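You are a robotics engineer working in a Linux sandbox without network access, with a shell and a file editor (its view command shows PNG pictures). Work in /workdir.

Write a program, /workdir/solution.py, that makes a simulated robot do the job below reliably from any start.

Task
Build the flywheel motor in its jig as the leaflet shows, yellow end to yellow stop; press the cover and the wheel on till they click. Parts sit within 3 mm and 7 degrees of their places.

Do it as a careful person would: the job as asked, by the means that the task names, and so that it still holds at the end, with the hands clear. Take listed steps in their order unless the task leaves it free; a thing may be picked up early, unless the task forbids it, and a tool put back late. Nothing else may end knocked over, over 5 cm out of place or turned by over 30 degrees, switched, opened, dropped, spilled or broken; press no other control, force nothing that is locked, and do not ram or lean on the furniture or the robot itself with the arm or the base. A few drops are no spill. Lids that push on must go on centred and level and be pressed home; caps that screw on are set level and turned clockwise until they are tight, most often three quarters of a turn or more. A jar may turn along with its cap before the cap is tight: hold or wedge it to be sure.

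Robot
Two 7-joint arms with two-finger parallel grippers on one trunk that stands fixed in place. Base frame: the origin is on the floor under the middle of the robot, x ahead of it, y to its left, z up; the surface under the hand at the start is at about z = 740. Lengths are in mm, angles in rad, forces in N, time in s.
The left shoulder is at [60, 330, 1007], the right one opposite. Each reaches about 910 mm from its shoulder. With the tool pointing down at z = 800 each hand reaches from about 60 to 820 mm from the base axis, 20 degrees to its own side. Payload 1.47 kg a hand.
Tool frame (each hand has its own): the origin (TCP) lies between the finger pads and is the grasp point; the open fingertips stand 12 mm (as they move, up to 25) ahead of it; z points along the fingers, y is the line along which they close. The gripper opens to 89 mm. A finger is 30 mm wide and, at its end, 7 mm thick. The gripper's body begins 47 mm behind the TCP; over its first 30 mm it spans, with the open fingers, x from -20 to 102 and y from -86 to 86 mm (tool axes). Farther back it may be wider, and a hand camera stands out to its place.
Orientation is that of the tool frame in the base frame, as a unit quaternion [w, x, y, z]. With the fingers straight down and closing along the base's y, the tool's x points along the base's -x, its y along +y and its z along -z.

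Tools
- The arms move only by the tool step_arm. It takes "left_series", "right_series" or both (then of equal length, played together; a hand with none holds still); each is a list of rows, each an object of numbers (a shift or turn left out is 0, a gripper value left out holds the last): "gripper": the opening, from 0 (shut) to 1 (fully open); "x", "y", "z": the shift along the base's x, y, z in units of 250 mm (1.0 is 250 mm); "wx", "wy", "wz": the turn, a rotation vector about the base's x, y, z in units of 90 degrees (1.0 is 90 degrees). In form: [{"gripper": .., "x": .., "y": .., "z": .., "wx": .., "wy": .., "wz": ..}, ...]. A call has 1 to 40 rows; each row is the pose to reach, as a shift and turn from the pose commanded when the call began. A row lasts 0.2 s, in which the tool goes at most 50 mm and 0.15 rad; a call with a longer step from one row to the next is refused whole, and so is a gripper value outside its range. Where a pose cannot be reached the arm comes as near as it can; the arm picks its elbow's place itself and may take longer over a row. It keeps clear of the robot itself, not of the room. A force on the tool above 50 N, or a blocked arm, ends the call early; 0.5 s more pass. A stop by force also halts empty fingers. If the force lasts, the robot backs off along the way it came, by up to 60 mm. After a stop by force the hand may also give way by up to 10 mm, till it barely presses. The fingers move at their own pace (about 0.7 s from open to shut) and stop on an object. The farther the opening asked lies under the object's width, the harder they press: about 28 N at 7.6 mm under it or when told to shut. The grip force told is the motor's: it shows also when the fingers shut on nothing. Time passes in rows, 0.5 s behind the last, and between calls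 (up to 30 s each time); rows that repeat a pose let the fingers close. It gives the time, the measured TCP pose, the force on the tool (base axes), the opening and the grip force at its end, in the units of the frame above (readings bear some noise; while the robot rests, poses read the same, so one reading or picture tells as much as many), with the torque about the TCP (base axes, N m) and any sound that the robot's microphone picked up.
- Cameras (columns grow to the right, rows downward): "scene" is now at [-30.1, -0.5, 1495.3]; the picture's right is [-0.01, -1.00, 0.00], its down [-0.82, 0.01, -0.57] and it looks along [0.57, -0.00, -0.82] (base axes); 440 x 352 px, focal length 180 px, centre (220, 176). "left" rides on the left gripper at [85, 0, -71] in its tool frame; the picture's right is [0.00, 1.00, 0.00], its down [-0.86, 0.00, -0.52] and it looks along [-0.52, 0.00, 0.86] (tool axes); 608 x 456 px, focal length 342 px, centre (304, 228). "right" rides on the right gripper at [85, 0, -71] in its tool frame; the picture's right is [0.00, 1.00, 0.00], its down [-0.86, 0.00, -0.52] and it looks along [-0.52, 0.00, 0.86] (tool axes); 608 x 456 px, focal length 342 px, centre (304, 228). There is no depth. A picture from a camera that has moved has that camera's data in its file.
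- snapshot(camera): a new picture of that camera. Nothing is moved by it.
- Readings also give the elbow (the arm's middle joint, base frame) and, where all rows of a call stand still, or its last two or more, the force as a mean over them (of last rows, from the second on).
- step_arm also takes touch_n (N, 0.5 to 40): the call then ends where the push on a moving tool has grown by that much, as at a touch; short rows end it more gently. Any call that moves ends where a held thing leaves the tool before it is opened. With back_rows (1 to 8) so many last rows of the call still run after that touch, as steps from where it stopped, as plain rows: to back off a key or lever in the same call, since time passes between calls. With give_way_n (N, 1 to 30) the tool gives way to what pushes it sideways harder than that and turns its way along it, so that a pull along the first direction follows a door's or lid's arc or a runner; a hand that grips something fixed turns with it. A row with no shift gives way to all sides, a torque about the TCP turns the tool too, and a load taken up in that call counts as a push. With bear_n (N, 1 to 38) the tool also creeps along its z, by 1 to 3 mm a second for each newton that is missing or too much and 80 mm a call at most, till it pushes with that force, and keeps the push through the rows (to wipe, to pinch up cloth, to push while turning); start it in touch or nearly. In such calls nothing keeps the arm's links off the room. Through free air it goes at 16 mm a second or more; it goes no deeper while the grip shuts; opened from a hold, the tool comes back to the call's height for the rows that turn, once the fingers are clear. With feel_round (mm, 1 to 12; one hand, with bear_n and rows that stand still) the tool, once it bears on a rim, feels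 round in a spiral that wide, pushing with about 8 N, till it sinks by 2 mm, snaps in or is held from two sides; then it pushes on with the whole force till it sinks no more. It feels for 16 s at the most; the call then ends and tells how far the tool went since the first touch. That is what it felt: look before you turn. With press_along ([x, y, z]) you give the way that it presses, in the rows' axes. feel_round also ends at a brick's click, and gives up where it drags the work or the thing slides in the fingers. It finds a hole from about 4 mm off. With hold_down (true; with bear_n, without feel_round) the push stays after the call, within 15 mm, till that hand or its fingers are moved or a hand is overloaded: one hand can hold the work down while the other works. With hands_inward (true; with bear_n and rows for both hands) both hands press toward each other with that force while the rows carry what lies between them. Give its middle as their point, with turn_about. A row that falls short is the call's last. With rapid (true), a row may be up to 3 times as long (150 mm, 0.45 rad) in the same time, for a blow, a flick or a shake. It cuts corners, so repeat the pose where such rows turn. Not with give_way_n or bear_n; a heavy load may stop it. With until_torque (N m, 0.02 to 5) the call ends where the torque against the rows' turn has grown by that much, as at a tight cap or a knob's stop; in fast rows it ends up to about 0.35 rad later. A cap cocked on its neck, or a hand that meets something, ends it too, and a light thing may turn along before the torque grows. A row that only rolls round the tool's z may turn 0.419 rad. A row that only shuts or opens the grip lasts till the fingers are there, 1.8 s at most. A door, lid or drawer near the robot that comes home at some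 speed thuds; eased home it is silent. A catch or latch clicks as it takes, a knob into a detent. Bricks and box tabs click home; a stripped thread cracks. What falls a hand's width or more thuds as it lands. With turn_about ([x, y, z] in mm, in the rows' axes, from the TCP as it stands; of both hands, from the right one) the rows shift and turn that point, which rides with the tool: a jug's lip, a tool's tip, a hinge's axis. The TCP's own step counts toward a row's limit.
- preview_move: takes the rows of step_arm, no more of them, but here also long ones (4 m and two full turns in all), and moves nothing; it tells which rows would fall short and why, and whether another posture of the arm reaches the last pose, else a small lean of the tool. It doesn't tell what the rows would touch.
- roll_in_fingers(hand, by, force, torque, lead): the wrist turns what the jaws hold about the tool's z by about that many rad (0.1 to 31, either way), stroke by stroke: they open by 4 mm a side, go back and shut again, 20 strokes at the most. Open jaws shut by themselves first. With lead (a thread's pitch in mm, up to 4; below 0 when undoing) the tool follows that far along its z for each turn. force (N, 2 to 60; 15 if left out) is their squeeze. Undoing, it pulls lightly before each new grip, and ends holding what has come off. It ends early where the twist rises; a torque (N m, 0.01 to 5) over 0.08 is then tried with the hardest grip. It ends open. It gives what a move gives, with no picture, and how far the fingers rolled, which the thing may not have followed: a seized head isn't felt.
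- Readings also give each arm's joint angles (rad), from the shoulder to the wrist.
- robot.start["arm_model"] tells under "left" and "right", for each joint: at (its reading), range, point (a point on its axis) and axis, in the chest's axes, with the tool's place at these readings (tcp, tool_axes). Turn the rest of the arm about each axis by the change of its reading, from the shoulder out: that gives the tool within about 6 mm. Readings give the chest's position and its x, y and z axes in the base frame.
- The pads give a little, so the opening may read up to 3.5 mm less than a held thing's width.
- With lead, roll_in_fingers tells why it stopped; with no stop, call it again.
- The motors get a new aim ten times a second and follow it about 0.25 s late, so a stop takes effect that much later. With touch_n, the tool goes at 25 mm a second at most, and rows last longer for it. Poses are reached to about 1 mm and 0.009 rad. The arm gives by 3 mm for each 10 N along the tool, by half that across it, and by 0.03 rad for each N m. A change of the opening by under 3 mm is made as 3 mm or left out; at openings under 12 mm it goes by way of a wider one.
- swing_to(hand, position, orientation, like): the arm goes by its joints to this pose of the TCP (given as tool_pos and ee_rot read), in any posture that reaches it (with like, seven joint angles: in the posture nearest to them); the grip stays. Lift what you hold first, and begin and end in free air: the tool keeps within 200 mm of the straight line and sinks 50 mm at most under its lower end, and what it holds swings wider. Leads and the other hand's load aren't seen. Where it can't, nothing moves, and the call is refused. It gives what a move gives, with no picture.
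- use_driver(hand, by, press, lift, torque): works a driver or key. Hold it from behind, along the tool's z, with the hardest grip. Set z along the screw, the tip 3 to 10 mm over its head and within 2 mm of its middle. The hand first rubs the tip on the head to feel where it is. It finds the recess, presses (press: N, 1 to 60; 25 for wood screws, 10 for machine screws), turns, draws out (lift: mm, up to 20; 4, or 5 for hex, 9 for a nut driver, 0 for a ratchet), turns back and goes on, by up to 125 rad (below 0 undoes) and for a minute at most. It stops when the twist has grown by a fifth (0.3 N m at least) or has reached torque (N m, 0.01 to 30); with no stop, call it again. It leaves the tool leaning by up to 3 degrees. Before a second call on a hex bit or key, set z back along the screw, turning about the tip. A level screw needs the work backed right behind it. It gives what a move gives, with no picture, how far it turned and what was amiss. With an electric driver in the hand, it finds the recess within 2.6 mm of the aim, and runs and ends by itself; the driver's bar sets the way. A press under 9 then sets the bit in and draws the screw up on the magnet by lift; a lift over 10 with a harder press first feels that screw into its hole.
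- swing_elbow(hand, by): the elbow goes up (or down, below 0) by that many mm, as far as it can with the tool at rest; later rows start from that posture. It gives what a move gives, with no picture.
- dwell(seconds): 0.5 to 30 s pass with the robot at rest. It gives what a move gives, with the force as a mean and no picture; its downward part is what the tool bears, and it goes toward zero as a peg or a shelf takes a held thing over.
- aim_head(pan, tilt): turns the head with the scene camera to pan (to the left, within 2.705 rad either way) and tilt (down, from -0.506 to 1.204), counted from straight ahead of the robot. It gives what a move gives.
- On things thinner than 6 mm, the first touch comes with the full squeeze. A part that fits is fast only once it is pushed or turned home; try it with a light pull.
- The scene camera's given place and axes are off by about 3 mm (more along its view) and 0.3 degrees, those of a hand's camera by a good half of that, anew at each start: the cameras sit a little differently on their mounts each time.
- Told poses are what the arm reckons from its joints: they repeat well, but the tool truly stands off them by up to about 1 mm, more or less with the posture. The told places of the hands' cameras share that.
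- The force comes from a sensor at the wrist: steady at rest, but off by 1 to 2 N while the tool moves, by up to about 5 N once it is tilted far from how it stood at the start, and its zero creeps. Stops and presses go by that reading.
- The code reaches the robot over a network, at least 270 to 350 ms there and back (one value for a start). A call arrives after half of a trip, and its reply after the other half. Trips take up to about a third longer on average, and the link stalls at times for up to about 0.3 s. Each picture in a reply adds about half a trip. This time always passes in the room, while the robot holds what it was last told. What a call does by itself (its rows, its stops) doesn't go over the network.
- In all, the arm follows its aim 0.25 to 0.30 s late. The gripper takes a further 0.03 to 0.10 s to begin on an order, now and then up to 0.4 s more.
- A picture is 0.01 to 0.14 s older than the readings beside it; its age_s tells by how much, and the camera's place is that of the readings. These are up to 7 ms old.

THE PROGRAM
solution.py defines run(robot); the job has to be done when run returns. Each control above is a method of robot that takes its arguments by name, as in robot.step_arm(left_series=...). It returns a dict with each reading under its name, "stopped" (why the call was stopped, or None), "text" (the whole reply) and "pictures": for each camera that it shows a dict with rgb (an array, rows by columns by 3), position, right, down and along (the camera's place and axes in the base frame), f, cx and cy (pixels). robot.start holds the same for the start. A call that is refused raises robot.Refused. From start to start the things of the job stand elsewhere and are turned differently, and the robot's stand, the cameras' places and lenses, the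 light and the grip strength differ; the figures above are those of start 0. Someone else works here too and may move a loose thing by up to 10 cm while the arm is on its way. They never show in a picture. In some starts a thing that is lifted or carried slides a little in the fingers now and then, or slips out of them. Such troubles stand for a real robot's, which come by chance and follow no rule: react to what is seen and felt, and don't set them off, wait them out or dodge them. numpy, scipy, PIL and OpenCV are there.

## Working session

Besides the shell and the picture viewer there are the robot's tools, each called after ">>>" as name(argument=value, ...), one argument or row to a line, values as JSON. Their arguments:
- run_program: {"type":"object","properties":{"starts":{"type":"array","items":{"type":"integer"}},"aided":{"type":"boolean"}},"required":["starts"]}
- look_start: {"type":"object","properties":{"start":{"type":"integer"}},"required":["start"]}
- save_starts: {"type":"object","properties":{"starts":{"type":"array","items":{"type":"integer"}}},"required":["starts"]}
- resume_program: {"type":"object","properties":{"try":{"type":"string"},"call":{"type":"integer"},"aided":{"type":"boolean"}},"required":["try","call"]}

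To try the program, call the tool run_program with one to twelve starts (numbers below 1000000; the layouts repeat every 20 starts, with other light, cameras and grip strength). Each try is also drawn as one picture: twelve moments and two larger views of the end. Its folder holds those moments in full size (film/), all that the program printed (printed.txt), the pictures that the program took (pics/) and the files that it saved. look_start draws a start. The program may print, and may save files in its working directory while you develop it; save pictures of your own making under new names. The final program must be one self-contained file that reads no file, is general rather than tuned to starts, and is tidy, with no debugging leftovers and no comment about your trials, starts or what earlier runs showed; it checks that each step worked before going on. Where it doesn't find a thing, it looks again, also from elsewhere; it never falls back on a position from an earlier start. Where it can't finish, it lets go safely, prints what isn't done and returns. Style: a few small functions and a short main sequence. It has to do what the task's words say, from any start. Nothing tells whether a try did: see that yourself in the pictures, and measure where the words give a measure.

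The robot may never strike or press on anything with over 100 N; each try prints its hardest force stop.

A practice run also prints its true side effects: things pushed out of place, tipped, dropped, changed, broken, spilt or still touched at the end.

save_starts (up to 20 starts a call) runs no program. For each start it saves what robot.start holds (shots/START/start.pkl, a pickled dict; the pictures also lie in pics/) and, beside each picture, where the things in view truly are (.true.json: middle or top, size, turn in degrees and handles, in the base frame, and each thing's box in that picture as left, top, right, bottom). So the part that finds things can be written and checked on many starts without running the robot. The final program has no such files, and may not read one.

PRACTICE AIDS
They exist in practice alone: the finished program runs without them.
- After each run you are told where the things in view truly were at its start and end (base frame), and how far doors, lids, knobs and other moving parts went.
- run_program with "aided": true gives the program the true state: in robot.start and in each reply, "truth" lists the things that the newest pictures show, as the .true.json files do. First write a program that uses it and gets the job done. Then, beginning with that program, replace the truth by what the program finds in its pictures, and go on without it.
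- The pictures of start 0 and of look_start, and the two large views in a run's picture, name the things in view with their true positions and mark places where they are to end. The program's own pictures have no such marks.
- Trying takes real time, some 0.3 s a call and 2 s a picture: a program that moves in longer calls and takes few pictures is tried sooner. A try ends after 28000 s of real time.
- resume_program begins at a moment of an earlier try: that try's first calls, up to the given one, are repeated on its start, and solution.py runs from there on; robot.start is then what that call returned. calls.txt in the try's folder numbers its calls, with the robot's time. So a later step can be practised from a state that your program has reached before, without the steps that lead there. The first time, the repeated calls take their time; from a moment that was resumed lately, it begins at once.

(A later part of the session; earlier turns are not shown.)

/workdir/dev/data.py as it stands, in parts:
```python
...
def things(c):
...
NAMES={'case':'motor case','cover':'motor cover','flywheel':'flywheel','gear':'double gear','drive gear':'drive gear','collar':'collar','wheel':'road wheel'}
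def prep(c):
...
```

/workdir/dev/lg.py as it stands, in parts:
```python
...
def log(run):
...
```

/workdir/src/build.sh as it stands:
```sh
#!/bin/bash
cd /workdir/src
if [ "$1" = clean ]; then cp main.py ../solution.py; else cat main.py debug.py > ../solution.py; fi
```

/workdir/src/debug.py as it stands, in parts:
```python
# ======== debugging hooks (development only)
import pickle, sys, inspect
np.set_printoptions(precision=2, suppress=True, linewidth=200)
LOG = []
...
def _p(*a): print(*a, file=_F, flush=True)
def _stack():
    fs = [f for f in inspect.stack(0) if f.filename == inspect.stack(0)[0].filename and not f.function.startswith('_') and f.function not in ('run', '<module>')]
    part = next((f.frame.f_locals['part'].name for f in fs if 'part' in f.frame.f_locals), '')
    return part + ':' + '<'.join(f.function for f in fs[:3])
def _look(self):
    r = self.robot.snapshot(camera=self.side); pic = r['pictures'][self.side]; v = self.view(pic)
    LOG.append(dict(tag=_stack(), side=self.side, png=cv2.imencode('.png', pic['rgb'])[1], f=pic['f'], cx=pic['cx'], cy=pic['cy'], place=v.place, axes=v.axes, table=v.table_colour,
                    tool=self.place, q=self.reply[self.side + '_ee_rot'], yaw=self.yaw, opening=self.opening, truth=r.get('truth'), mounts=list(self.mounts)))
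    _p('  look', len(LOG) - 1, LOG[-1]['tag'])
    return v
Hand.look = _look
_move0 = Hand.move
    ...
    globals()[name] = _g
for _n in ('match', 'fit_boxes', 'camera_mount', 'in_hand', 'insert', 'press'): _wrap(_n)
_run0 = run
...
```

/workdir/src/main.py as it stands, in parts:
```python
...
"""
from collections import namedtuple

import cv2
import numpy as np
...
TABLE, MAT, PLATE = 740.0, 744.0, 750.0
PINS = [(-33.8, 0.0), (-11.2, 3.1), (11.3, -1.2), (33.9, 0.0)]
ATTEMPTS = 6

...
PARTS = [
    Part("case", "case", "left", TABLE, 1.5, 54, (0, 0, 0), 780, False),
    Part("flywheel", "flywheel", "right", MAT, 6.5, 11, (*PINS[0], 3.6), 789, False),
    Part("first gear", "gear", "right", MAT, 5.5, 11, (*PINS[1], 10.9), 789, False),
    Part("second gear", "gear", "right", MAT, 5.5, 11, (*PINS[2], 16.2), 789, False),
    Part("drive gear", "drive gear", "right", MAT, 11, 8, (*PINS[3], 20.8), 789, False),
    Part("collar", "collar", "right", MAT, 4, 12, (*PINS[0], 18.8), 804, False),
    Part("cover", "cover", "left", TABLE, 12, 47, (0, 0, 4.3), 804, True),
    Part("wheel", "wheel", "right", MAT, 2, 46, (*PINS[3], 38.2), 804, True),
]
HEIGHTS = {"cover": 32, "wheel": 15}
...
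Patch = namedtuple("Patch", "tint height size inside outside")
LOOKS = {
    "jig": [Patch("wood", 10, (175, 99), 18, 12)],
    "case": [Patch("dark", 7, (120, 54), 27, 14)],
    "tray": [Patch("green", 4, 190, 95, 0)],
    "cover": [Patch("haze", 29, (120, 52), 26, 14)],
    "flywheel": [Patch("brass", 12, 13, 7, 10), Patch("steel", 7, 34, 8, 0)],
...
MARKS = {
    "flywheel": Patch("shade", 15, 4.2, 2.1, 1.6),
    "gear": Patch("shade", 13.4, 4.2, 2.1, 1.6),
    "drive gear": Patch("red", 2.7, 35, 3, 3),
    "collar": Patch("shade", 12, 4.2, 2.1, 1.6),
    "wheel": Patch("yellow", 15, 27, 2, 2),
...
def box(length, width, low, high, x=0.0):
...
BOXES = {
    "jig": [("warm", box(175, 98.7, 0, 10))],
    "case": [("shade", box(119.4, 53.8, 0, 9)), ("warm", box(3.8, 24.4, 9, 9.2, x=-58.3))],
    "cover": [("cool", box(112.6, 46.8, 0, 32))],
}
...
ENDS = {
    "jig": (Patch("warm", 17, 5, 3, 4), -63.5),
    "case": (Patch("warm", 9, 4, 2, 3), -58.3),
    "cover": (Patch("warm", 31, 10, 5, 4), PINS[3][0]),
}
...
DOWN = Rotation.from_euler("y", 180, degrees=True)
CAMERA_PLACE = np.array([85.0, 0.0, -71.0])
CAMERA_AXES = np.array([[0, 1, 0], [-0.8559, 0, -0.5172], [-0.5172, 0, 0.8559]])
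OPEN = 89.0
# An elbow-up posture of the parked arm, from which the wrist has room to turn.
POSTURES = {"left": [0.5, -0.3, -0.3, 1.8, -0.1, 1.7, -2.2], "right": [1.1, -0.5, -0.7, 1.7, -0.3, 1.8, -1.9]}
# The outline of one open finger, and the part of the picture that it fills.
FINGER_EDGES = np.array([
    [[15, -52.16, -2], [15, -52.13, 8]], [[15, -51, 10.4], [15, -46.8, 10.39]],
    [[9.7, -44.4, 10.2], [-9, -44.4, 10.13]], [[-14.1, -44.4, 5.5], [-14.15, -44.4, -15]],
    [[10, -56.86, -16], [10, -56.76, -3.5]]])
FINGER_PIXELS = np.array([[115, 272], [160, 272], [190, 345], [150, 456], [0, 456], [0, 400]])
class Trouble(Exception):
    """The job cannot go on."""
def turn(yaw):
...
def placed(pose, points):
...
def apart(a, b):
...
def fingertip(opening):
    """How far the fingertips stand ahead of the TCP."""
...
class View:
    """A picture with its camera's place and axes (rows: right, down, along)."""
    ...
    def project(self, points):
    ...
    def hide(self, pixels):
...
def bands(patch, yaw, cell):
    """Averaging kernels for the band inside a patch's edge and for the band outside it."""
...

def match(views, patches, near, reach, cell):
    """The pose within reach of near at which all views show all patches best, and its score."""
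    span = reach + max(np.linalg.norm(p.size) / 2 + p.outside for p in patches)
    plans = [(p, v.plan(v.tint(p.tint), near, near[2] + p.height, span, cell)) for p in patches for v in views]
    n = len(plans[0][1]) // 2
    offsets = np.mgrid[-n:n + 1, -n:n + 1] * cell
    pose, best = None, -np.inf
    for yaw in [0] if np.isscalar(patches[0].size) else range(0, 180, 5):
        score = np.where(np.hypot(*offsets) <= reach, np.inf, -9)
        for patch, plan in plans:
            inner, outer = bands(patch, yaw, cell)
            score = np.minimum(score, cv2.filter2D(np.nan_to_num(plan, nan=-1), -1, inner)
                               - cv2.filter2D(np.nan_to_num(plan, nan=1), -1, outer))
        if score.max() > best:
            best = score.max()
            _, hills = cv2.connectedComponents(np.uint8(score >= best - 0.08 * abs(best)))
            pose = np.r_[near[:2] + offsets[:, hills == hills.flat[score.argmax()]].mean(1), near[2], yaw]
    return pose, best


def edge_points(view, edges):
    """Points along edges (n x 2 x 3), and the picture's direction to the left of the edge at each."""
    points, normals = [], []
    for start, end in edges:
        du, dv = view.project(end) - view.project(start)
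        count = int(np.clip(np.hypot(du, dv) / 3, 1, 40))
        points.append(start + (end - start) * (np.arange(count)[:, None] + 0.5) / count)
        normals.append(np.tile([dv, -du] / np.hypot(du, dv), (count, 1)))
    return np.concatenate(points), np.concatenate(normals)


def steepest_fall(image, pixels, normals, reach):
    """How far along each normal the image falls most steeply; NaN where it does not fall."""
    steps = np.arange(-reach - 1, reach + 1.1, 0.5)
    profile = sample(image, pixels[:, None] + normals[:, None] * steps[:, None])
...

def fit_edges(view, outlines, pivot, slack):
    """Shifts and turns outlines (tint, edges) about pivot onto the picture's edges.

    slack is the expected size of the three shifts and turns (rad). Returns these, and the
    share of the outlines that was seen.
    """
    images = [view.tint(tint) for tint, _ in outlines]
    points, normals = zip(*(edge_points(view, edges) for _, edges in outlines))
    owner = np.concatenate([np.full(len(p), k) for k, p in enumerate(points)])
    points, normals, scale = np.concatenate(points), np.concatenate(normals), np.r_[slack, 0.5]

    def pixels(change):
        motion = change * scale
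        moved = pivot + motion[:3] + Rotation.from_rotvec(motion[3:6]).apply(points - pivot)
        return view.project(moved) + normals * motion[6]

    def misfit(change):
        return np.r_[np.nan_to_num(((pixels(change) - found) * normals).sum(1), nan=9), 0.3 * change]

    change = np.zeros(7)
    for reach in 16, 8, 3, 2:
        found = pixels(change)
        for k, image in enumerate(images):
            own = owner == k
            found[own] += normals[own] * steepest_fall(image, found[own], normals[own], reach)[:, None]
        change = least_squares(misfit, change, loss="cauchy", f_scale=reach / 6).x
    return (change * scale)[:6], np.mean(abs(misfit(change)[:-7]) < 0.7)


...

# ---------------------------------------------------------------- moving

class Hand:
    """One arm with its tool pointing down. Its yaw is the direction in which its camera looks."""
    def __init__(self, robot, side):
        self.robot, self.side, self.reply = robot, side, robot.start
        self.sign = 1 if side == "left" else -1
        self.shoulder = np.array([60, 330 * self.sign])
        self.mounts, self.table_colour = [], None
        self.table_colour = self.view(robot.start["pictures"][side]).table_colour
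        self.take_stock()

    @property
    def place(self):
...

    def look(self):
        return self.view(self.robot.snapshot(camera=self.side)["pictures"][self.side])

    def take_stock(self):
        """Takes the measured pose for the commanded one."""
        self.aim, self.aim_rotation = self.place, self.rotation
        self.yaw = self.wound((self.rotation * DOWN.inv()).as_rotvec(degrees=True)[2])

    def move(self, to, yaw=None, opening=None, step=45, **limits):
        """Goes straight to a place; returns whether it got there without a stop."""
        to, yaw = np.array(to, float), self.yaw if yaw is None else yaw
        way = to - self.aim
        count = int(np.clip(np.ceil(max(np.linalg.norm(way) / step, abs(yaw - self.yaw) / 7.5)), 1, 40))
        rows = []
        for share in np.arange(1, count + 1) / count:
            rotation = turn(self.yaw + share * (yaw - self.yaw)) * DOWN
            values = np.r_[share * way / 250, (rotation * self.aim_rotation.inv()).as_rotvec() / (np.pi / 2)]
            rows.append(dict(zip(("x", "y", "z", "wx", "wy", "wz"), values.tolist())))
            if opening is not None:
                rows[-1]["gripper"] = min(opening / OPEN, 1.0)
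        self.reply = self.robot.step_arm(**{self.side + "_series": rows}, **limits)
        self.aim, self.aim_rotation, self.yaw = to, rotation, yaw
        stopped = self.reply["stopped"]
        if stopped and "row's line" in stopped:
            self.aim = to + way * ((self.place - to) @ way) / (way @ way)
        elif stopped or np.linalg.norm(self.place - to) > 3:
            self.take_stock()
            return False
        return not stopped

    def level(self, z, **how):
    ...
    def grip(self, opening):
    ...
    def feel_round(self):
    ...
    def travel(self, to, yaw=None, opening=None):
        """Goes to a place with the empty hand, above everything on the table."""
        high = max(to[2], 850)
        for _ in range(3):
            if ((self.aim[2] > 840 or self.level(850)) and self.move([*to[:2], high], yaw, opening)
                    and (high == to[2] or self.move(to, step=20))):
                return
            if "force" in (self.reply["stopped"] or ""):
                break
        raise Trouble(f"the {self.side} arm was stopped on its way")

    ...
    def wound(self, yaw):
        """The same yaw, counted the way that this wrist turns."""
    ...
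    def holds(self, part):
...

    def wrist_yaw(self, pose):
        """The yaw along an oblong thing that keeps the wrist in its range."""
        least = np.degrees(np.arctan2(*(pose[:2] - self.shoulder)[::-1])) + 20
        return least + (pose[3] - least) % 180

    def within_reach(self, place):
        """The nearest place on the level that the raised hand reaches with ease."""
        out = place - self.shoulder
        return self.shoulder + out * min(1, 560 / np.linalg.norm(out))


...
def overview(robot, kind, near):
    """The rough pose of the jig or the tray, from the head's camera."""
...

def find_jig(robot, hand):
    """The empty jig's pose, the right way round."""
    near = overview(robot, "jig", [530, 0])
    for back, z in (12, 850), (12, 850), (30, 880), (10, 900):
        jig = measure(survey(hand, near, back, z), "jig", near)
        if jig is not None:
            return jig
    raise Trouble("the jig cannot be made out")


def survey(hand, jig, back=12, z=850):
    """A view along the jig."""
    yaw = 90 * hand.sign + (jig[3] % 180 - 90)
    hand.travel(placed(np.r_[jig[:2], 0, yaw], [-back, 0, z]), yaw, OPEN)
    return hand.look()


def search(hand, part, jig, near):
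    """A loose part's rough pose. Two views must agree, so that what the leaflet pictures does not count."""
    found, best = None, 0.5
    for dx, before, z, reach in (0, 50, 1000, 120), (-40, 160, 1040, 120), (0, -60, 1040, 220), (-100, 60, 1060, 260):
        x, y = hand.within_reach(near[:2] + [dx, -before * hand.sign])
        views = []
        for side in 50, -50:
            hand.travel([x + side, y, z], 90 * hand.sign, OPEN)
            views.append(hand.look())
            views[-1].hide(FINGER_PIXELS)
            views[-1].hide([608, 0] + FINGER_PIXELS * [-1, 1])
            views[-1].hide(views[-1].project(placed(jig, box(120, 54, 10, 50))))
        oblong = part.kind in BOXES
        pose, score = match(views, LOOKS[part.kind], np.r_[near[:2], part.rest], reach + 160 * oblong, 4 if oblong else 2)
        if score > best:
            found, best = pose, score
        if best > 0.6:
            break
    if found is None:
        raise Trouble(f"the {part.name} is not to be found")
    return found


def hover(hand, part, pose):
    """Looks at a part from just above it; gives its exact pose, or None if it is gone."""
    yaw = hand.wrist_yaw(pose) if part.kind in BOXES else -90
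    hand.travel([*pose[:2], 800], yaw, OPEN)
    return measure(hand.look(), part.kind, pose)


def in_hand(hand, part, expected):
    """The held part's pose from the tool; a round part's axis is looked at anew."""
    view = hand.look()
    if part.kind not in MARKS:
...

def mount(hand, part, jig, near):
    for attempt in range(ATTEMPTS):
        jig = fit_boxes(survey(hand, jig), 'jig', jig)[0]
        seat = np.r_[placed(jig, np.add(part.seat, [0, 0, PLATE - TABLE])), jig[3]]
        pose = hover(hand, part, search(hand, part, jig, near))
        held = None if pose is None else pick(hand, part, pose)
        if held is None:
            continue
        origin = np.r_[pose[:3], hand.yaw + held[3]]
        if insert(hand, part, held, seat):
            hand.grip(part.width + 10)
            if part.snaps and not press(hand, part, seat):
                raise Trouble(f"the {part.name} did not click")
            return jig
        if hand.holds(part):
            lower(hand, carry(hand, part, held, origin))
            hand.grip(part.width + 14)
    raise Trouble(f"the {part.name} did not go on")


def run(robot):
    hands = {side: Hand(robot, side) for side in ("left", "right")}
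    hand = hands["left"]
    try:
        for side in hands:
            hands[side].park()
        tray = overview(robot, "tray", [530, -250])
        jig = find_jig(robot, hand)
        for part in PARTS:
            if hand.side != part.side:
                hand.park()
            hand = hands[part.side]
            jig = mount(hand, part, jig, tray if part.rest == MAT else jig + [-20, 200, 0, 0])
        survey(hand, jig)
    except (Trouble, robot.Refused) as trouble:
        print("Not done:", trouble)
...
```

View /workdir/view/a.png

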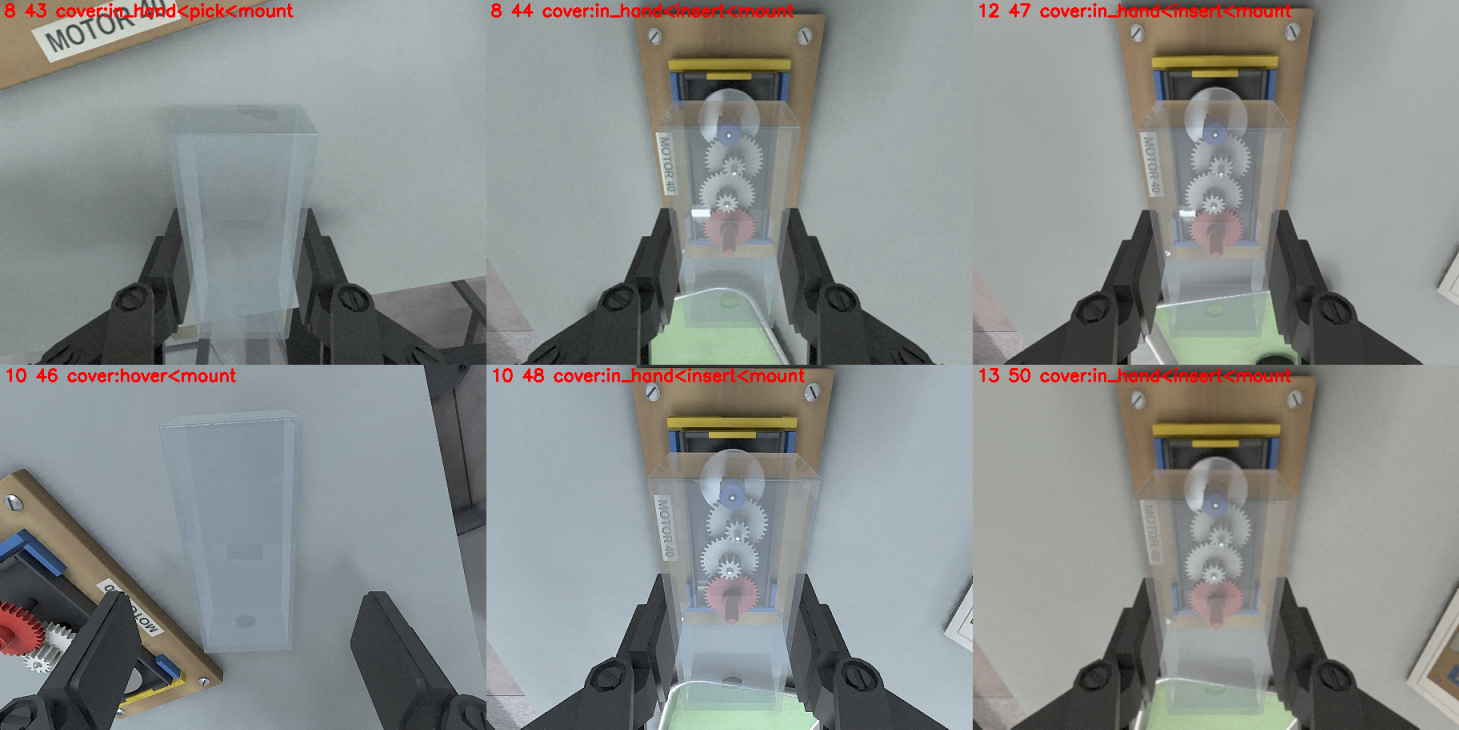

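```bash
cd /workdir/dev; python3 - <<'E'
from data import *
ims=[]
for run in '020_start14','020_start2':
    L=log(run)
    for i,c in enumerate(L):
        if c['tag'].startswith('flywheel') :
            t=[t for t in things(c) if t['name']=='flywheel']
            print(run,i,c['tag'],t and (t[0]['centre'],t[0]['tilt'],t[0]['foot_top_z']))
E
```

```text
020_start14 7 flywheel:survey<mount ([675.0, -178.0, 751.0], 0, [744.0, 759.0])
020_start14 8 flywheel:search<mount ([675.0, -178.0, 751.0], 0, [744.0, 759.0])
020_start14 9 flywheel:search<mount ([675.0, -178.0, 751.0], 0, [744.0, 759.0])
020_start14 10 flywheel:hover<mount ([675.0, -178.0, 751.0], 0, [744.0, 759.0])
020_start14 11 flywheel:in_hand<pick<mount ([676.0, -178.0, 752.0], 0, [744.0, 759.0])
020_start14 12 flywheel:in_hand<insert<mount ([601.0, 43.0, 796.0], 0, [788.0, 804.0])
020_start14 13 flywheel:survey<mount ([676.0, -178.0, 751.0], 0, [744.0, 759.0])
020_start14 14 flywheel:search<mount ([676.0, -178.0, 751.0], 0, [744.0, 759.0])
020_start14 15 flywheel:search<mount ([676.0, -178.0, 751.0], 0, [744.0, 759.0])
020_start14 16 flywheel:hover<mount ([676.0, -178.0, 751.0], 0, [744.0, 759.0])
020_start14 17 flywheel:in_hand<pick<mount ([676.0, -178.0, 752.0], 0, [744.0, 759.0])
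020_start14 18 flywheel:survey<mount ([658.0, -131.0, 763.0], 0, [756.0, 771.0])
020_start14 19 flywheel:search<mount ([658.0, -131.0, 763.0], 0, [756.0, 771.0])
020_start14 20 flywheel:search<mount ([658.0, -131.0, 763.0], 0, [756.0, 771.0])
020_start14 21 flywheel:hover<mount ([658.0, -131.0, 763.0], 0, [756.0, 771.0])
020_start14 22 flywheel:survey<mount ([659.0, -131.0, 763.0], 0, [756.0, 771.0])
020_start14 23 flywheel:search<mount ([659.0, -131.0, 763.0], 0, [756.0, 771.0])
020_start14 24 flywheel:search<mount ([659.0, -131.0, 763.0], 0, [756.0, 771.0])
020_start14 25 flywheel:hover<mount ([659.0, -131.0, 763.0], 0, [756.0, 771.0])
020_start14 26 flywheel:survey<mount ([660.0, -131.0, 763.0], 0, [756.0, 771.0])
020_start14 27 flywheel:search<mount ([660.0, -131.0, 763.0], 0, [756.0, 771.0])
020_start14 28 flywheel:search<mount ([660.0, -131.0, 763.0], 0, [756.0, 771.0])
020_start14 29 flywheel:hover<mount ([660.0, -131.0, 763.0], 0, [756.0, 771.0])
020_start14 30 flywheel:survey<mount ([660.0, -131.0, 763.0], 0, [756.0, 771.0])
020_start14 31 flywheel:search<mount ([660.0, -131.0, 763.0], 0, [756.0, 771.0])
020_start14 32 flywheel:search<mount ([660.0, -131.0, 763.0], 0, [756.0, 771.0])
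020_start14 33 flywheel:hover<mount ([660.0, -131.0, 763.0], 0, [756.0, 771.0])
020_start2 7 flywheel:survey<mount ([440.0, -279.0, 751.0], 0, [744.0, 759.0])
020_start2 8 flywheel:search<mount ([440.0, -279.0, 751.0], 0, [744.0, 759.0])
020_start2 9 flywheel:search<mount ([440.0, -279.0, 751.0], 0, [744.0, 759.0])
020_start2 10 flywheel:search<mount ([440.0, -279.0, 751.0], 0, [744.0, 759.0])
020_start2 11 flywheel:search<mount ([440.0, -279.0, 751.0], 0, [744.0, 759.0])
020_start2 12 flywheel:search<mount ([440.0, -279.0, 751.0], 0, [744.0, 759.0])
020_start2 13 flywheel:search<mount ([440.0, -279.0, 751.0], 0, [744.0, 759.0])
020_start2 14 flywheel:search<mount ([440.0, -279.0, 751.0], 0, [744.0, 759.0])
020_start2 15 flywheel:search<mount ([440.0, -279.0, 751.0], 0, [744.0, 759.0])
020_start2 16 flywheel:hover<mount ([440.0, -279.0, 751.0], 0, [744.0, 759.0])
020_start2 17 flywheel:in_hand<pick<mount ([440.0, -279.0, 752.0], 0, [744.0, 759.0])
020_start2 18 flywheel:survey<mount ([457.0, -204.0, 756.0], 31, [738.0, 774.0])
020_start2 19 flywheel:search<mount ([457.0, -204.0, 756.0], 31, [738.0, 774.0])
020_start2 20 flywheel:search<mount ([457.0, -204.0, 756.0], 31, [738.0, 774.0])
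020_start2 21 flywheel:search<mount ([457.0, -204.0, 756.0], 31, [738.0, 774.0])
020_start2 22 flywheel:search<mount ([457.0, -204.0, 756.0], 31, [738.0, 774.0])
020_start2 23 flywheel:search<mount ([457.0, -204.0, 756.0], 31, [738.0, 774.0])
020_start2 24 flywheel:search<mount ([457.0, -204.0, 756.0], 31, [738.0, 774.0])
020_start2 25 flywheel:search<mount ([457.0, -204.0, 756.0], 31, [738.0, 774.0])
020_start2 26 flywheel:search<mount ([457.0, -204.0, 756.0], 31, [738.0, 774.0])
020_start2 27 flywheel:hover<mount ([457.0, -204.0, 756.0], 31, [738.0, 774.0])
020_start2 28 flywheel:survey<mount ([456.0, -202.0, 747.0], 0, [740.0, 755.0])
020_start2 29 flywheel:search<mount ([456.0, -202.0, 747.0], 0, [740.0, 755.0])
020_start2 30 flywheel:search<mount ([456.0, -202.0, 747.0], 0, [740.0, 755.0])
020_start2 31 flywheel:search<mount ([456.0, -202.0, 747.0], 0, [740.0, 755.0])
020_start2 32 flywheel:search<mount ([456.0, -202.0, 747.0], 0, [740.0, 755.0])
020_start2 33 flywheel:search<mount ([456.0, -202.0, 747.0], 0, [740.0, 755.0])
020_start2 34 flywheel:search<mount ([456.0, -202.0, 747.0], 0, [740.0, 755.0])
020_start2 35 flywheel:search<mount ([456.0, -202.0, 747.0], 0, [740.0, 755.0])
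020_start2 36 flywheel:search<mount ([456.0, -202.0, 747.0], 0, [740.0, 755.0])
020_start2 37 flywheel:hover<mount ([456.0, -202.0, 747.0], 0, [740.0, 755.0])
020_start2 38 flywheel:in_hand<pick<mount ([455.0, -202.0, 748.0], 0, [740.0, 755.0])
020_start2 39 flywheel:in_hand<insert<mount ([499.0, -60.0, 792.0], 0, [785.0, 800.0])
```

```bash
cd /workdir; cp src/main.py src/main_v2.py; python3 - <<'E'
s=open('src/main.py').read()
def rep(a,b,n=1):
    global s
    assert s.count(a)>=1,a
    s=s.replace(a,b)
def between(a,b,new):
    global s
    i=s.index(a); j=s.index(b,i); s=s[:i]+new+s[j:]
rep("ATTEMPTS = 6","ATTEMPTS = 8")
rep("(*PINS[3], 20.8), 789","(*PINS[3], 20.8), 794")
rep("(0, 0, 4.3), 804","(0, 0, 4.3), 810")
rep("(*PINS[3], 38.2), 804","(*PINS[3], 38.2), 808")
rep("(*PINS[0], 18.8), 804","(*PINS[0], 18.8), 802")
rep('''    "jig": (Patch("warm", 17, 5, 3, 4), -63.5),
    "case": (Patch("warm", 9, 4, 2, 3), -58.3),''','''    "jig": (Patch("warm", 17, (40, 5), 3, 4), -63.5),
    "case": (Patch("warm", 9, (24, 4), 2, 3), -58.3),''')
between("def match(","def edge_points(",'''def match(views, patches, near, reach, cell):
    """The pose within reach of near at which all views show all patches best, and its score."""
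    span = reach + max(np.linalg.norm(p.size) / 2 + p.outside for p in patches)
    plans = [(p, v.plan(v.tint(p.tint), near, near[2] + p.height, span, cell)) for p in patches for v in views]
    n = len(plans[0][1]) // 2
    offsets = np.mgrid[-n:n + 1, -n:n + 1] * cell
    pose, best = None, -np.inf
    for yaw in [0] if np.isscalar(patches[0].size) else range(0, 180, 5):
        score = np.where(np.hypot(*offsets) <= reach, np.inf, -9)
        for patch, plan in plans:
            inner, outer = bands(patch, yaw, cell)
            score = np.minimum(score, cv2.filter2D(np.nan_to_num(plan, nan=-1), -1, inner)
                               - cv2.filter2D(np.nan_to_num(plan, nan=1), -1, outer))
        if score.max() > best:
            best = score.max()
            _, hills = cv2.connectedComponents(np.uint8(score >= best - 0.08 * abs(best)))
            pose = np.r_[near[:2] + offsets[:, hills == hills.flat[score.argmax()]].mean(1), near[2], yaw]
    return pose, best


def match_levels(views, patches, near, reach, cell, levels):
    """The best match on any of these levels."""
    return max((match(views, patches, np.r_[near[:2], z], reach, cell) for z in levels), key=lambda found: found[1])


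def triangulate(views, mark, near):
    """The pose of a round part, from where each view shows its mark."""
    rays = [match([view], [mark], near, 4, 0.2)[0][:3] + [0, 0, mark.height] - view.place for view in views]
    across = [np.eye(3) - np.outer(ray, ray) / (ray @ ray) for ray in rays]
    point = np.linalg.solve(sum(across), sum(a @ view.place for a, view in zip(across, views)))
    return np.r_[point - [0, 0, mark.height], 0]


''')
between("def fit_edges(","# ---------------------------------------------------------------- moving",'''def fit_edges(outlines, pivot, slack):
    """Shifts and turns outlines (view, tint, edges) about pivot onto the pictures' edges.

    slack is the expected size of the three shifts and turns (rad). Returns these, and the
    share of the outlines that was seen.
    """
    views, images = zip(*((view, view.tint(tint)) for view, tint, _ in outlines))
    points, normals = zip(*(edge_points(view, edges) for view, _, edges in outlines))
    owner = np.concatenate([np.full(len(p), k) for k, p in enumerate(points)])
    normals, scale = np.concatenate(normals), np.r_[slack, 0.5]

    def pixels(change):
        motion = change * scale
        moved = [pivot + motion[:3] + Rotation.from_rotvec(motion[3:6]).apply(p - pivot) for p in points]
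        return np.concatenate([view.project(p) for view, p in zip(views, moved)]) + normals * motion[6]

    def misfit(change):
        return np.r_[np.nan_to_num(((pixels(change) - found) * normals).sum(1), nan=9), 0.3 * change]

    change = np.zeros(7)
    for reach in 16, 8, 3, 2:
        found = pixels(change)
        for k, image in enumerate(images):
            own = owner == k
            found[own] += normals[own] * steepest_fall(image, found[own], normals[own], reach)[:, None]
        change = least_squares(misfit, change, loss="cauchy", f_scale=reach / 6).x
    return (change * scale)[:6], np.mean(abs(misfit(change)[:-7]) < 0.7)


def fit_boxes(views, kind, pose, level=True):
    """An oblong thing's exact pose, its tilt, and the share of its outline that was seen."""
    outlines = []
    for view in views:
        for tint, corners in BOXES[kind]:
            corners = placed(pose, corners)
            hull = corners[cv2.convexHull(np.float32(view.project(corners)), returnPoints=False).ravel()]
            outlines.append((view, tint, np.stack([hull, np.roll(hull, -1, 0)], 1)))
    motion, share = fit_edges(outlines, pose[:3], [3, 3, 0, 0, 0, 0.05] if level else [3, 3, 3, 0.1, 0.1, 0.05])
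    return pose + [*motion[:3], np.degrees(motion[5])], np.degrees(np.hypot(*motion[3:5])), share


def camera_mount(picture):
    """The hand camera's place and axes, from how it sees the open fingers, and the share seen."""
    view = View(picture, CAMERA_PLACE, CAMERA_AXES, table_colour=np.float32([0, 0, 5]))
    edges = np.concatenate([FINGER_EDGES, FINGER_EDGES[:, ::-1] * [1, -1, 1]])
    return fit_edges([(view, "shade", edges)], CAMERA_PLACE, [3, 3, 3, 0.003, 0.003, 0.003])


def right_way_round(views, kind, pose):
    """The pose, turned round if its yellow end or its hole says so; None if that is unclear."""
    (patch, x), poses = ENDS[kind], [pose, pose + [0, 0, 0, 180]]
    contrasts = [sum(match([view], [patch], placed(trial, [x, 0, 0]), 4, 0.5)[1] for view in views) for trial in poses]
    return poses[np.argmax(contrasts)] if np.ptp(contrasts) > 0.01 else None


def measure_round(views, part, near):
    """A round part's pose, on whatever it lies, or None if it is not near."""
    pose, score = match_levels(views, LOOKS[part.kind], near, 70, 1.5, TABLE + np.arange(0, 56, 4))
    if score < 0.4:
        return None
    pose = triangulate(views, MARKS[part.kind], pose)
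    return np.r_[pose[:2], part.rest, 0] if abs(pose[2] - part.rest) < 2 else pose


def measure_oblong(views, part, near):
    """An oblong part's pose, on whatever it lies, or None if it is not near."""
    pose, score = match_levels(views, LOOKS[part.kind], near, 70, 3, TABLE + np.arange(0, 40, 8))
    if score < 0.4:
        return None
    pose, tilt, share = fit_boxes(views, part.kind, pose, level=False)
    if abs(pose[2] - part.rest) > 3 or tilt > 3:
        return pose
    pose = right_way_round(views, part.kind, np.r_[pose[:2], part.rest, pose[3]])
    return None if pose is None else fit_boxes(views, part.kind, pose)[0]


''')
between("    def look(self):","    def move(",'''    def look(self):
        view = self.view(self.robot.snapshot(camera=self.side)["pictures"][self.side])
        if self.opening > OPEN - 1:
            view.hide(FINGER_PIXELS)
            view.hide([608, 0] + FINGER_PIXELS * [-1, 1])
        return view

    def take_stock(self, trust=1.0):
        """Draws the pose that is taken to be the commanded one toward the measured one."""
        self.aim = self.aim + trust * (self.place - self.aim)
        self.aim_rotation = Rotation.concatenate([self.aim_rotation, self.rotation]).mean([1 - trust, trust])
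        self.yaw = self.wound((self.aim_rotation * DOWN.inv()).as_rotvec(degrees=True)[2])

''')
rep('''        self.table_colour = self.view(robot.start["pictures"][side]).table_colour
''','''        self.table_colour = self.view(robot.start["pictures"][side]).table_colour
        self.aim, self.aim_rotation = self.place, self.rotation
''')
rep("/ 7.5)), 1, 40))","/ 7.5)), 1, 38))")
rep('''self.robot.step_arm(**{self.side + "_series": rows}, **limits)''','''self.robot.step_arm(**{self.side + "_series": rows + rows[-1:] * 2}, **limits)''')
rep('''        high = max(to[2], 850)
        for _ in range(3):
            if ((self.aim[2] > 840 or self.level(850)) and self.move([*to[:2], high], yaw, opening)
                    and (high == to[2] or self.move(to, step=20))):
                return
''','''        high = max(to[2], 850)
        for _ in range(3):
            if ((self.aim[2] > 840 or self.level(850)) and self.move([*to[:2], high], yaw, opening)
                    and (high == to[2] or self.move(to, step=20))):
                return self.take_stock(0.4)
''')
between("    def wrist_yaw(","    def within_reach(",'''    def wrist_yaws(self, pose):
        """The yaw along a pose, and one askew to it, that keep the wrist in its range."""
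        least = self.sign * np.degrees(np.arctan2(*(pose[:2] - self.shoulder)[::-1])) + 20
        more = (self.sign * pose[3] - least) % 180
        return self.sign * (least + np.array([more, more - 50 if more > 50 else more + 50]))

''')
between("def find_jig(","def run(",'''def survey(hand, jig, back=12, z=850):
    """A view along the jig."""
    yaw = 90 * hand.sign + (jig[3] % 180 - 90)
    hand.travel(placed(np.r_[jig[:2], 0, yaw], [-back, 0, z]), yaw, OPEN)
    return [hand.look()]


def find_jig(robot, hand):
    """The empty jig's pose, the right way round."""
    near = overview(robot, "jig", [530, 0])
    for back, z in (12, 850), (30, 880), (10, 900):
        views = survey(hand, near, back, z)
        pose, _, share = fit_boxes(views, "jig", match(views, LOOKS["jig"], near, 30, 2)[0])
        jig = right_way_round(views, "jig", pose)
        if share > 0.5 and jig is not None:
            return jig
    raise Trouble("the jig cannot be made out")


def search(hand, part, jig, near):
    """A loose part's rough pose. Two views must agree, so that what the leaflet pictures does not count."""
    found, best = None, 0.5
    for dx, before, z, reach in (0, 50, 1000, 120), (-40, 160, 1040, 120), (0, -60, 1040, 220), (-100, 60, 1060, 260):
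        x, y = hand.within_reach(near[:2] + [dx, -before * hand.sign])
        views = []
        for side in 50, -50:
            hand.travel([x + side, y, z], 90 * hand.sign, OPEN)
            views.append(hand.look())
            views[-1].hide(views[-1].project(placed(jig, box(120, 54, 10, 50))))
        oblong = part.kind in BOXES
        pose, score = match(views, LOOKS[part.kind], np.r_[near[:2], part.rest], reach + 160 * oblong, 4 if oblong else 2)
        if score > best:
            found, best = pose, score
        if best > 0.6:
            break
    if found is None:
        raise Trouble(f"the {part.name} is not to be found")
    return found


def inspect(hand, part, jig, near, grip_yaw):
    """Looks at a part from two sides, ending ready to grip it; gives its exact pose, or None if it is gone."""
    twins = [other for other in PARTS[:PARTS.index(part)] if other.kind == part.kind]
    for _ in range(3):
        yaw, askew = hand.wrist_yaws(near if part.kind in BOXES else np.r_[near[:3], grip_yaw])
        hand.travel(near[:3] + [0, 0, 70], askew, OPEN)
        views = [hand.look()]
        hand.move(hand.aim, yaw)
        views.append(hand.look())
        for view, twin in product(views, twins):
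            view.hide(view.project(placed(seat_of(twin, jig), box(8, 8, 10, 14))))
        pose = (measure_oblong if part.kind in BOXES else measure_round)(views, part, near)
        if pose is None or np.linalg.norm(pose[:3] - near[:3]) < 20:
            return pose
        near = pose
    return None


def pick(hand, part, pose):
    """Grips a part; gives its pose from the tool, or None."""
    oblong = part.kind in BOXES
    hand.move([*pose[:2], hand.aim[2]], hand.wrist_yaws(pose)[0] if oblong else None, part.width + 17)
    z = pose[2] + part.grip + fingertip(part.width)
    if not hand.level(z, step=3, touch_n=5) and hand.place[2] > z + 4:
        return None
    along = turn(-hand.yaw).apply(pose[:3] - hand.place) * [1, 0, 1]
    hand.grip(0)
    if not hand.holds(part):
        hand.grip(part.width + 17)
        return None
    if oblong:
        return np.r_[along, pose[3] - hand.yaw]
    axis = match([hand.look()], [MARKS[part.kind]], placed(np.r_[hand.place, hand.yaw], along), 4, 0.2)[0]
    return np.r_[turn(-hand.yaw).apply(axis[:3] - hand.place), 0]


def carry(hand, part, held, poses):
    """Lifts a held part and brings it over each pose in turn; gives the tool's height for it to be at the last."""
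    high = max(part.clear - held[2], hand.aim[2] + 20)
    hand.level(high, step=10)
    for pose in poses:
        yaw = hand.wound(pose[3] - held[3])
        if hand.holds(part):
            hand.move([*(pose[:3] - turn(yaw).apply(held[:3]))[:2], high], yaw, step=25)
    return poses[-1][2] - held[2]


def lower(hand, z):
    """Lowers the hand till it touches, at about the height z."""
    hand.level(z - 3, step=1.5, touch_n=4)


def caught(hand):
    """Whether what the hand holds is caught from both sides, as on its pin or in its pocket."""
    hand.level(hand.aim[2] + 2)
    middle, blocked = hand.aim, []
    for side in 4, -4:
        blocked.append(not hand.move(middle + turn(hand.yaw).apply([0, side, 0]), step=0.5, touch_n=4))
        hand.move(middle)
    return all(blocked)


def insert(hand, part, held, seat):
    """Brings a held part in from the side and feels it into its seat; tells whether it got there."""
    side = np.sign(turn(-seat[3]).apply(hand.place - seat[:3])[1])
    z = carry(hand, part, held, [np.r_[placed(seat, [0, 80 * side, 0]), seat[3]], seat])
    if hand.holds(part):
        lower(hand, z)
    for _ in range(3):
        before = hand.place[2]
        if before < z + 2 or not hand.holds(part):
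            break
        hand.feel_round()
        if hand.place[2] > before - 1:
            break
    # A part that has slid down in the fingers is seated with the hand still high.
    return hand.holds(part) and (hand.place[2] < z + 2 or caught(hand))


def put_on(hand, part, pose, seat, spot):
    """Takes a part to its seat; one that lies askew or does not go in is laid down at spot."""
    held = pick(hand, part, pose)
    if held is None:
        return False
    seated = pose[2] == part.rest and insert(hand, part, held, seat)
    if not seated and hand.holds(part):
        z = carry(hand, part, held, [spot])
        if hand.holds(part):
            lower(hand, z)
    if hand.opening > 3:
        hand.grip(part.width + 10)
    return seated


def press(hand, part, seat):
    """Presses a part home with the shut fingertips, if it lies right for that; tells whether it clicked."""
    top = seat[2] + HEIGHTS[part.kind] + fingertip(0)
    hand.level(top + 40, step=10)
    hand.move([*seat[:2], top + 40], opening=0)
    for force, step in (5, 3), (22, 1), (32, 1), (39, 1):
        hand.level(top - 28, step=step, touch_n=force)
        clicked = "snap" in hand.reply["text"]
        if clicked or abs(hand.place[2] - top) > 5:
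            break
    hand.level(top + 40, step=10)
    return clicked


def seat_of(part, jig):
    return np.r_[placed(jig, np.add(part.seat, [0, 0, PLATE - TABLE])), jig[3]]


def mount(hand, part, jig, home):
    """Finds a part and puts it on; where it is moved, slips or does not go in, finds it again."""
    seat = seat_of(part, fit_boxes(survey(hand, jig), "jig", jig)[0])
    near = spot = search(hand, part, jig, home)
    for attempt in range(ATTEMPTS):
        pose = inspect(hand, part, jig, near, GRIP_YAWS[attempt % len(GRIP_YAWS)])
        if pose is None:
            near = search(hand, part, jig, home)
            continue
        if pose[2] == part.rest and apart(pose, jig) > 120:
            spot = pose if part.kind in BOXES else np.r_[pose[:3], hand.yaw]
        done = np.linalg.norm(pose[:3] - seat[:3]) < 3 or put_on(hand, part, pose, seat, spot)
        if part.snaps and apart(hand.place, seat) < 8:
            done = press(hand, part, seat)
        if done:
            return
        near = np.r_[hand.place[:2], 780, hand.yaw]
    raise Trouble(f"the {part.name} did not go on")


''')
rep("            jig = mount(hand, part","            mount(hand, part")
rep("        survey(hand, jig)\n","")
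rep("from collections import namedtuple\n","from collections import namedtuple\nfrom itertools import product\n")
rep("OPEN = 89.0\n","OPEN = 89.0\nGRIP_YAWS = -90, -40, -130\n")
open('src/main.py','w').write(s)

d=open('src/debug.py').read()
d=d.replace("import pickle, sys, inspect","import pickle, sys, inspect as _inspect").replace("inspect.stack","_inspect.stack")
i=d.index("def _look(self):"); j=d.index("Hand.look = _look")
d=d[:i]+'''_look0 = Hand.look
class _Spy:
    def __init__(self, robot): self.robot = robot
    def snapshot(self, **k): self.r = self.robot.snapshot(**k); return self.r
def _look(self):
    robot = self.robot; spy = self.robot = _Spy(robot); v = _look0(self); self.robot = robot
    r = spy.r; pic = r['pictures'][self.side]
    LOG.append(dict(tag=_stack(), side=self.side, png=cv2.imencode('.png', pic['rgb'])[1], f=pic['f'], cx=pic['cx'], cy=pic['cy'], place=v.place, axes=v.axes, table=v.table_colour,
                    tool=self.place, q=self.reply[self.side + '_ee_rot'], yaw=self.yaw, opening=self.opening, truth=r.get('truth'), mounts=list(self.mounts)))
    name = {'case': 'motor case', 'cover': 'motor cover', 'first gear': 'double gear', 'second gear': 'double gear', 'wheel': 'road wheel'}; part = LOG[-1]['tag'].split(':')[0]
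    T = [t for t in r.get('truth') or [] if t['name'] == name.get(part, part)]
    t = min(T, key=lambda t: apart(np.array(t['centre']), self.place)) if T else None
    _p('  look', len(LOG) - 1, LOG[-1]['tag'], t and 'TRUE %s foot %.0f yaw %.0f tilt %.0f' % (np.int32(t['centre']), t['foot_top_z'][0], t['yaw'], t['tilt']))
    return v
'''+d[j:]
d=d.replace("for _n in ('match', 'fit_boxes', 'camera_mount', 'in_hand', 'insert', 'press')","for _n in ('match_levels', 'triangulate', 'fit_boxes', 'right_way_round', 'search', 'inspect', 'pick', 'caught', 'insert', 'press')")
open('src/debug.py','w').write(d)
E
src/build.sh; python3 -c "import sys; sys.path.insert(0,'src'); import main"
```

```text
(no output)
```

>>> run_program(
  starts=[14,10,8,2],
  aided=true,
)

```text
start 14: the program ran to its end; ended at 490 s after 198 calls; force stops 0; side effects: none; picture: runs/023_start14/film.png
truly, at the start (base frame, mm): motor case middle [673.0, 247.0, 755.0], turned 9.0 degrees; flywheel middle [675.0, -178.0, 751.0], turned -98.0 degrees; double gear middle [668.0, -237.0, 750.0], turned -58.0 degrees; double gear middle [607.0, -170.0, 750.0], turned -18.0 degrees; drive gear middle [657.0, -296.0, 757.0], turned 22.0 degrees; collar middle [598.0, -225.0, 750.0], turned -98.0 degrees; motor cover middle [479.0, 223.0, 756.0], turned -129.0 degrees; road wheel middle [591.0, -283.0, 751.0], turned -98.0 degrees; gear tray middle [634.0, -232.0, 748.0], turned -98.0 degrees
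truly, at the end (base frame, mm): motor case middle [600.0, 10.0, 765.0], turned 90.0 degrees; flywheel middle [601.0, -23.0, 761.0], turned 82.0 degrees; double gear middle [598.0, 0.0, 767.0], turned 121.0 degrees; double gear middle [602.0, 22.0, 772.0], turned 158.0 degrees; collar middle [601.0, -23.0, 775.0], turned 63.0 degrees; motor cover middle [600.0, 10.0, 769.0], turned 90.0 degrees; road wheel middle [600.0, 45.0, 794.0], turned 82.0 degrees

start 10: the program ran to its end; ended at 491 s after 221 calls; force stops 0; side effects: none; picture: runs/023_start10/film.png
truly, at the start (base frame, mm): motor case middle [563.0, 328.0, 755.0], turned 109.0 degrees; flywheel middle [607.0, -217.0, 751.0], turned -105.0 degrees; double gear middle [593.0, -275.0, 750.0], turned -65.0 degrees; double gear middle [541.0, -201.0, 750.0], turned -25.0 degrees; drive gear middle [574.0, -332.0, 757.0], turned 15.0 degrees; collar middle [525.0, -254.0, 750.0], turned -105.0 degrees; motor cover middle [429.0, 1.0, 756.0], turned 64.0 degrees; road wheel middle [510.0, -311.0, 751.0], turned -105.0 degrees; gear tray middle [559.0, -266.0, 748.0], turned -105.0 degrees; leaflet middle [827.0, 118.0, 873.0], turned -89.0 degrees
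truly, at the end (base frame, mm): motor case middle [550.0, 10.0, 765.0], turned 90.0 degrees; flywheel middle [550.0, -24.0, 761.0], turned 74.0 degrees; double gear middle [548.0, -1.0, 767.0], turned 114.0 degrees; double gear middle [552.0, 22.0, 772.0], turned 155.0 degrees; collar middle [551.0, -24.0, 775.0], turned 30.0 degrees; motor cover middle [550.0, 10.0, 769.0], turned 90.0 degrees; road wheel middle [550.0, 45.0, 794.0], turned 74.0 degrees

start 8: the program ran to its end; ended at 475 s after 201 calls; force stops 0; side effects: none; picture: runs/023_start8/film.png
truly, at the start (base frame, mm): motor case middle [567.0, 331.0, 755.0], turned 102.0 degrees; flywheel middle [572.0, -117.0, 751.0], turned -69.0 degrees; double gear middle [596.0, -172.0, 750.0], turned -29.0 degrees; double gear middle [510.0, -144.0, 750.0], turned 11.0 degrees; drive gear middle [615.0, -230.0, 757.0], turned 51.0 degrees; collar middle [529.0, -195.0, 750.0], turned -69.0 degrees; motor cover middle [464.0, 40.0, 756.0], turned 164.0 degrees; road wheel middle [551.0, -250.0, 751.0], turned -69.0 degrees; gear tray middle [563.0, -185.0, 748.0], turned -69.0 degrees
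truly, at the end (base frame, mm): motor case middle [601.0, 60.0, 765.0], turned 90.0 degrees; flywheel middle [601.0, 26.0, 761.0], turned 112.0 degrees; double gear middle [602.0, 72.0, 772.0], turned 152.0 degrees; double gear middle [598.0, 49.0, 767.0], turned -168.0 degrees; drive gear middle [601.0, 95.0, 784.0], turned -129.0 degrees; collar middle [601.0, 26.0, 775.0], turned 112.0 degrees; motor cover middle [601.0, 60.0, 769.0], turned 90.0 degrees; road wheel middle [601.0, 95.0, 794.0], turned 102.0 degrees

start 2: the program ran to its end; ended at 510 s after 204 calls; force stops 0; side effects: none; picture: runs/023_start2/film.png
truly, at the start (base frame, mm): motor case middle [579.0, 129.0, 755.0], turned 26.0 degrees; flywheel middle [440.0, -279.0, 751.0], turned -71.0 degrees; double gear middle [461.0, -335.0, 750.0], turned -31.0 degrees; double gear middle [376.0, -303.0, 750.0], turned 9.0 degrees; drive gear middle [477.0, -393.0, 757.0], turned 49.0 degrees; collar middle [393.0, -355.0, 750.0], turned -71.0 degrees; motor cover middle [400.0, 77.0, 756.0], turned -21.0 degrees; road wheel middle [413.0, -411.0, 751.0], turned -71.0 degrees; gear tray middle [428.0, -346.0, 748.0], turned -71.0 degrees; leaflet middle [761.0, -206.0, 873.0], turned -104.0 degrees
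truly, at the end (base frame, mm): motor case middle [500.0, -90.0, 765.0], turned 90.0 degrees; flywheel middle [501.0, -123.0, 761.0], turned 110.0 degrees; double gear middle [502.0, -78.0, 772.0], turned 149.0 degrees; double gear middle [498.0, -101.0, 767.0], turned -171.0 degrees; collar middle [500.0, -123.0, 775.0], turned 110.0 degrees; motor cover middle [500.0, -90.0, 769.0], turned 90.0 degrees; road wheel middle [500.0, -56.0, 794.0], turned 102.0 degrees; gear tray middle [428.0, -346.0, 748.0], turned -71.0 degrees
```

```bash
cd /workdir/dev; cat > t32.py <<'E'
from data import *
P=S.Patch
cands={'jig':[(P("warm", 17, (40, 5), 3, 4), -63.5),(P("warm", 17, (40, 4), 2, 0), -63.5),(P("warm", 17, 5, 3, 0), -63.5)],
 'case':[(P("warm", 9, (24, 4), 2, 3), -58.3),(P("warm", 9, (24, 4), 2, 0), -58.3)],
 'cover':[(P("warm", 31, 10, 5, 4), 33.9),(P("shade", 31, 10, 5, 4), 33.9)]}
for d in sorted(glob.glob('/workdir/runs/02[03]_*')):
    run=os.path.basename(d); L=log(run); s=run+' '
    case=[t for c in L[-9:] for t in things(c) if t['name']=='motor case'][-1]['centre']
    j0=np.array([np.round(case[0]/50)*50,np.round((case[1]-10)/50)*50+10,740,270])
    for c in L:
        kind='jig' if 'find_jig' in c['tag'] else c['tag'].split(':')[0] if ('hover' in c['tag'] or ':inspect' in c['tag']) else None
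        if kind not in cands: continue
        if kind=='jig': pose=j0
        else:
            t=[t for t in things(c) if t['name']==NAMES[kind]][0]; pose=np.r_[t['centre'][:2],740,t['yaw']]
            if t['tilt']>1: continue
        v=prep(c); s+='\n    '+kind+' %4.0f'%((c['yaw']-pose[3])%360)
        for patch,x in cands[kind]:
            s+=' | %.3f %.3f'%tuple(S.match([v],[patch],S.placed(tr,[x,0,0]),4 if kind!='cover' else 2,0.5)[1] for tr in (pose,pose+[0,0,0,180]))
    print(s)
E
python3 t32.py > /tmp/o.txt; grep jig /tmp/o.txt | head -8; grep case /tmp/o.txt | sort -k2 -n; grep cover /tmp/o.txt | sort -k2 -n
```

```text
    jig  180 | 0.270 0.412 | 1.294 0.358 | 1.316 0.371
    jig  180 | 0.266 0.354 | 1.310 0.297 | 1.342 0.272
    jig  180 | 0.282 0.429 | 1.349 0.383 | 1.365 0.372
    jig  180 | 0.273 0.412 | 1.337 0.363 | 1.358 0.351
    jig  180 | 0.238 0.405 | 1.287 0.346 | 1.298 0.354
    jig  180 | 0.295 0.268 | 1.341 0.293 | 1.347 0.186
    jig  180 | 0.292 0.446 | 1.345 0.393 | 1.373 0.387
    jig  180 | 0.246 0.431 | 1.319 0.382 | 1.338 0.373
    case    1 | 1.052 0.018 | 1.108 0.015
    case    1 | 1.072 0.018 | 1.143 0.019
    case    2 | 1.063 0.012 | 1.175 -0.005
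    case    3 | 1.037 0.016 | 1.184 0.007
    case   49 | 0.974 0.008 | 1.030 0.000
    case  131 | 0.909 0.010 | 1.066 0.001
    case  178 | 0.486 0.013 | 0.710 -0.007
    case  179 | 0.623 0.006 | 0.793 0.003
    case  179 | 0.644 0.008 | 0.860 -0.003
    case  181 | 0.658 0.028 | 0.822 0.025
    case  181 | 0.741 0.027 | 0.916 0.020
    case  183 | 0.611 0.008 | 0.806 -0.007
    case  311 | 0.938 0.010 | 0.969 0.007
    case  313 | 0.987 0.010 | 1.057 0.001
    case  358 | 1.056 0.017 | 1.188 0.006
    case  358 | 1.058 0.011 | 1.180 0.021
    case  358 | 1.060 0.024 | 1.201 0.027
    case  359 | 1.036 0.013 | 1.126 0.002
    case  359 | 1.040 0.068 | 1.135 0.068
    case  359 | 1.048 0.010 | 1.148 0.003
    case  359 | 1.057 0.004 | 1.180 0.018
    case  359 | 1.060 0.010 | 1.158 0.005
    cover    0 | 0.019 0.000 | 0.079 -0.000
    cover    1 | 0.011 0.001 | 0.084 -0.005
    cover    1 | 0.013 0.002 | 0.096 0.000
    cover    1 | 0.014 0.002 | 0.093 0.006
    cover    2 | 0.018 0.001 | 0.031 -0.001
    cover    2 | 0.019 0.001 | 0.028 -0.002
    cover  131 | 0.062 0.005 | 0.103 0.009
    cover  179 | 0.060 0.003 | 0.042 0.001
    cover  181 | 0.052 -0.003 | 0.099 0.002
    cover  181 | 0.053 0.003 | 0.114 -0.004
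    cover  181 | 0.057 -0.000 | 0.090 -0.003
    cover  181 | 0.057 0.000 | 0.097 -0.003
    cover  182 | 0.054 -0.000 | 0.113 -0.007
    cover  229 | 0.061 -0.002 | 0.045 -0.001
    cover  231 | 0.060 0.006 | 0.075 0.005
    cover  311 | 0.041 0.005 | 0.095 0.015
    cover  356 | 0.018 -0.000 | 0.088 -0.004
    cover  358 | 0.018 0.003 | 0.064 0.008
    cover  358 | 0.019 0.001 | 0.029 -0.000
    cover  358 | 0.021 -0.000 | 0.072 -0.002
    cover  359 | 0.015 0.003 | 0.019 0.002
```

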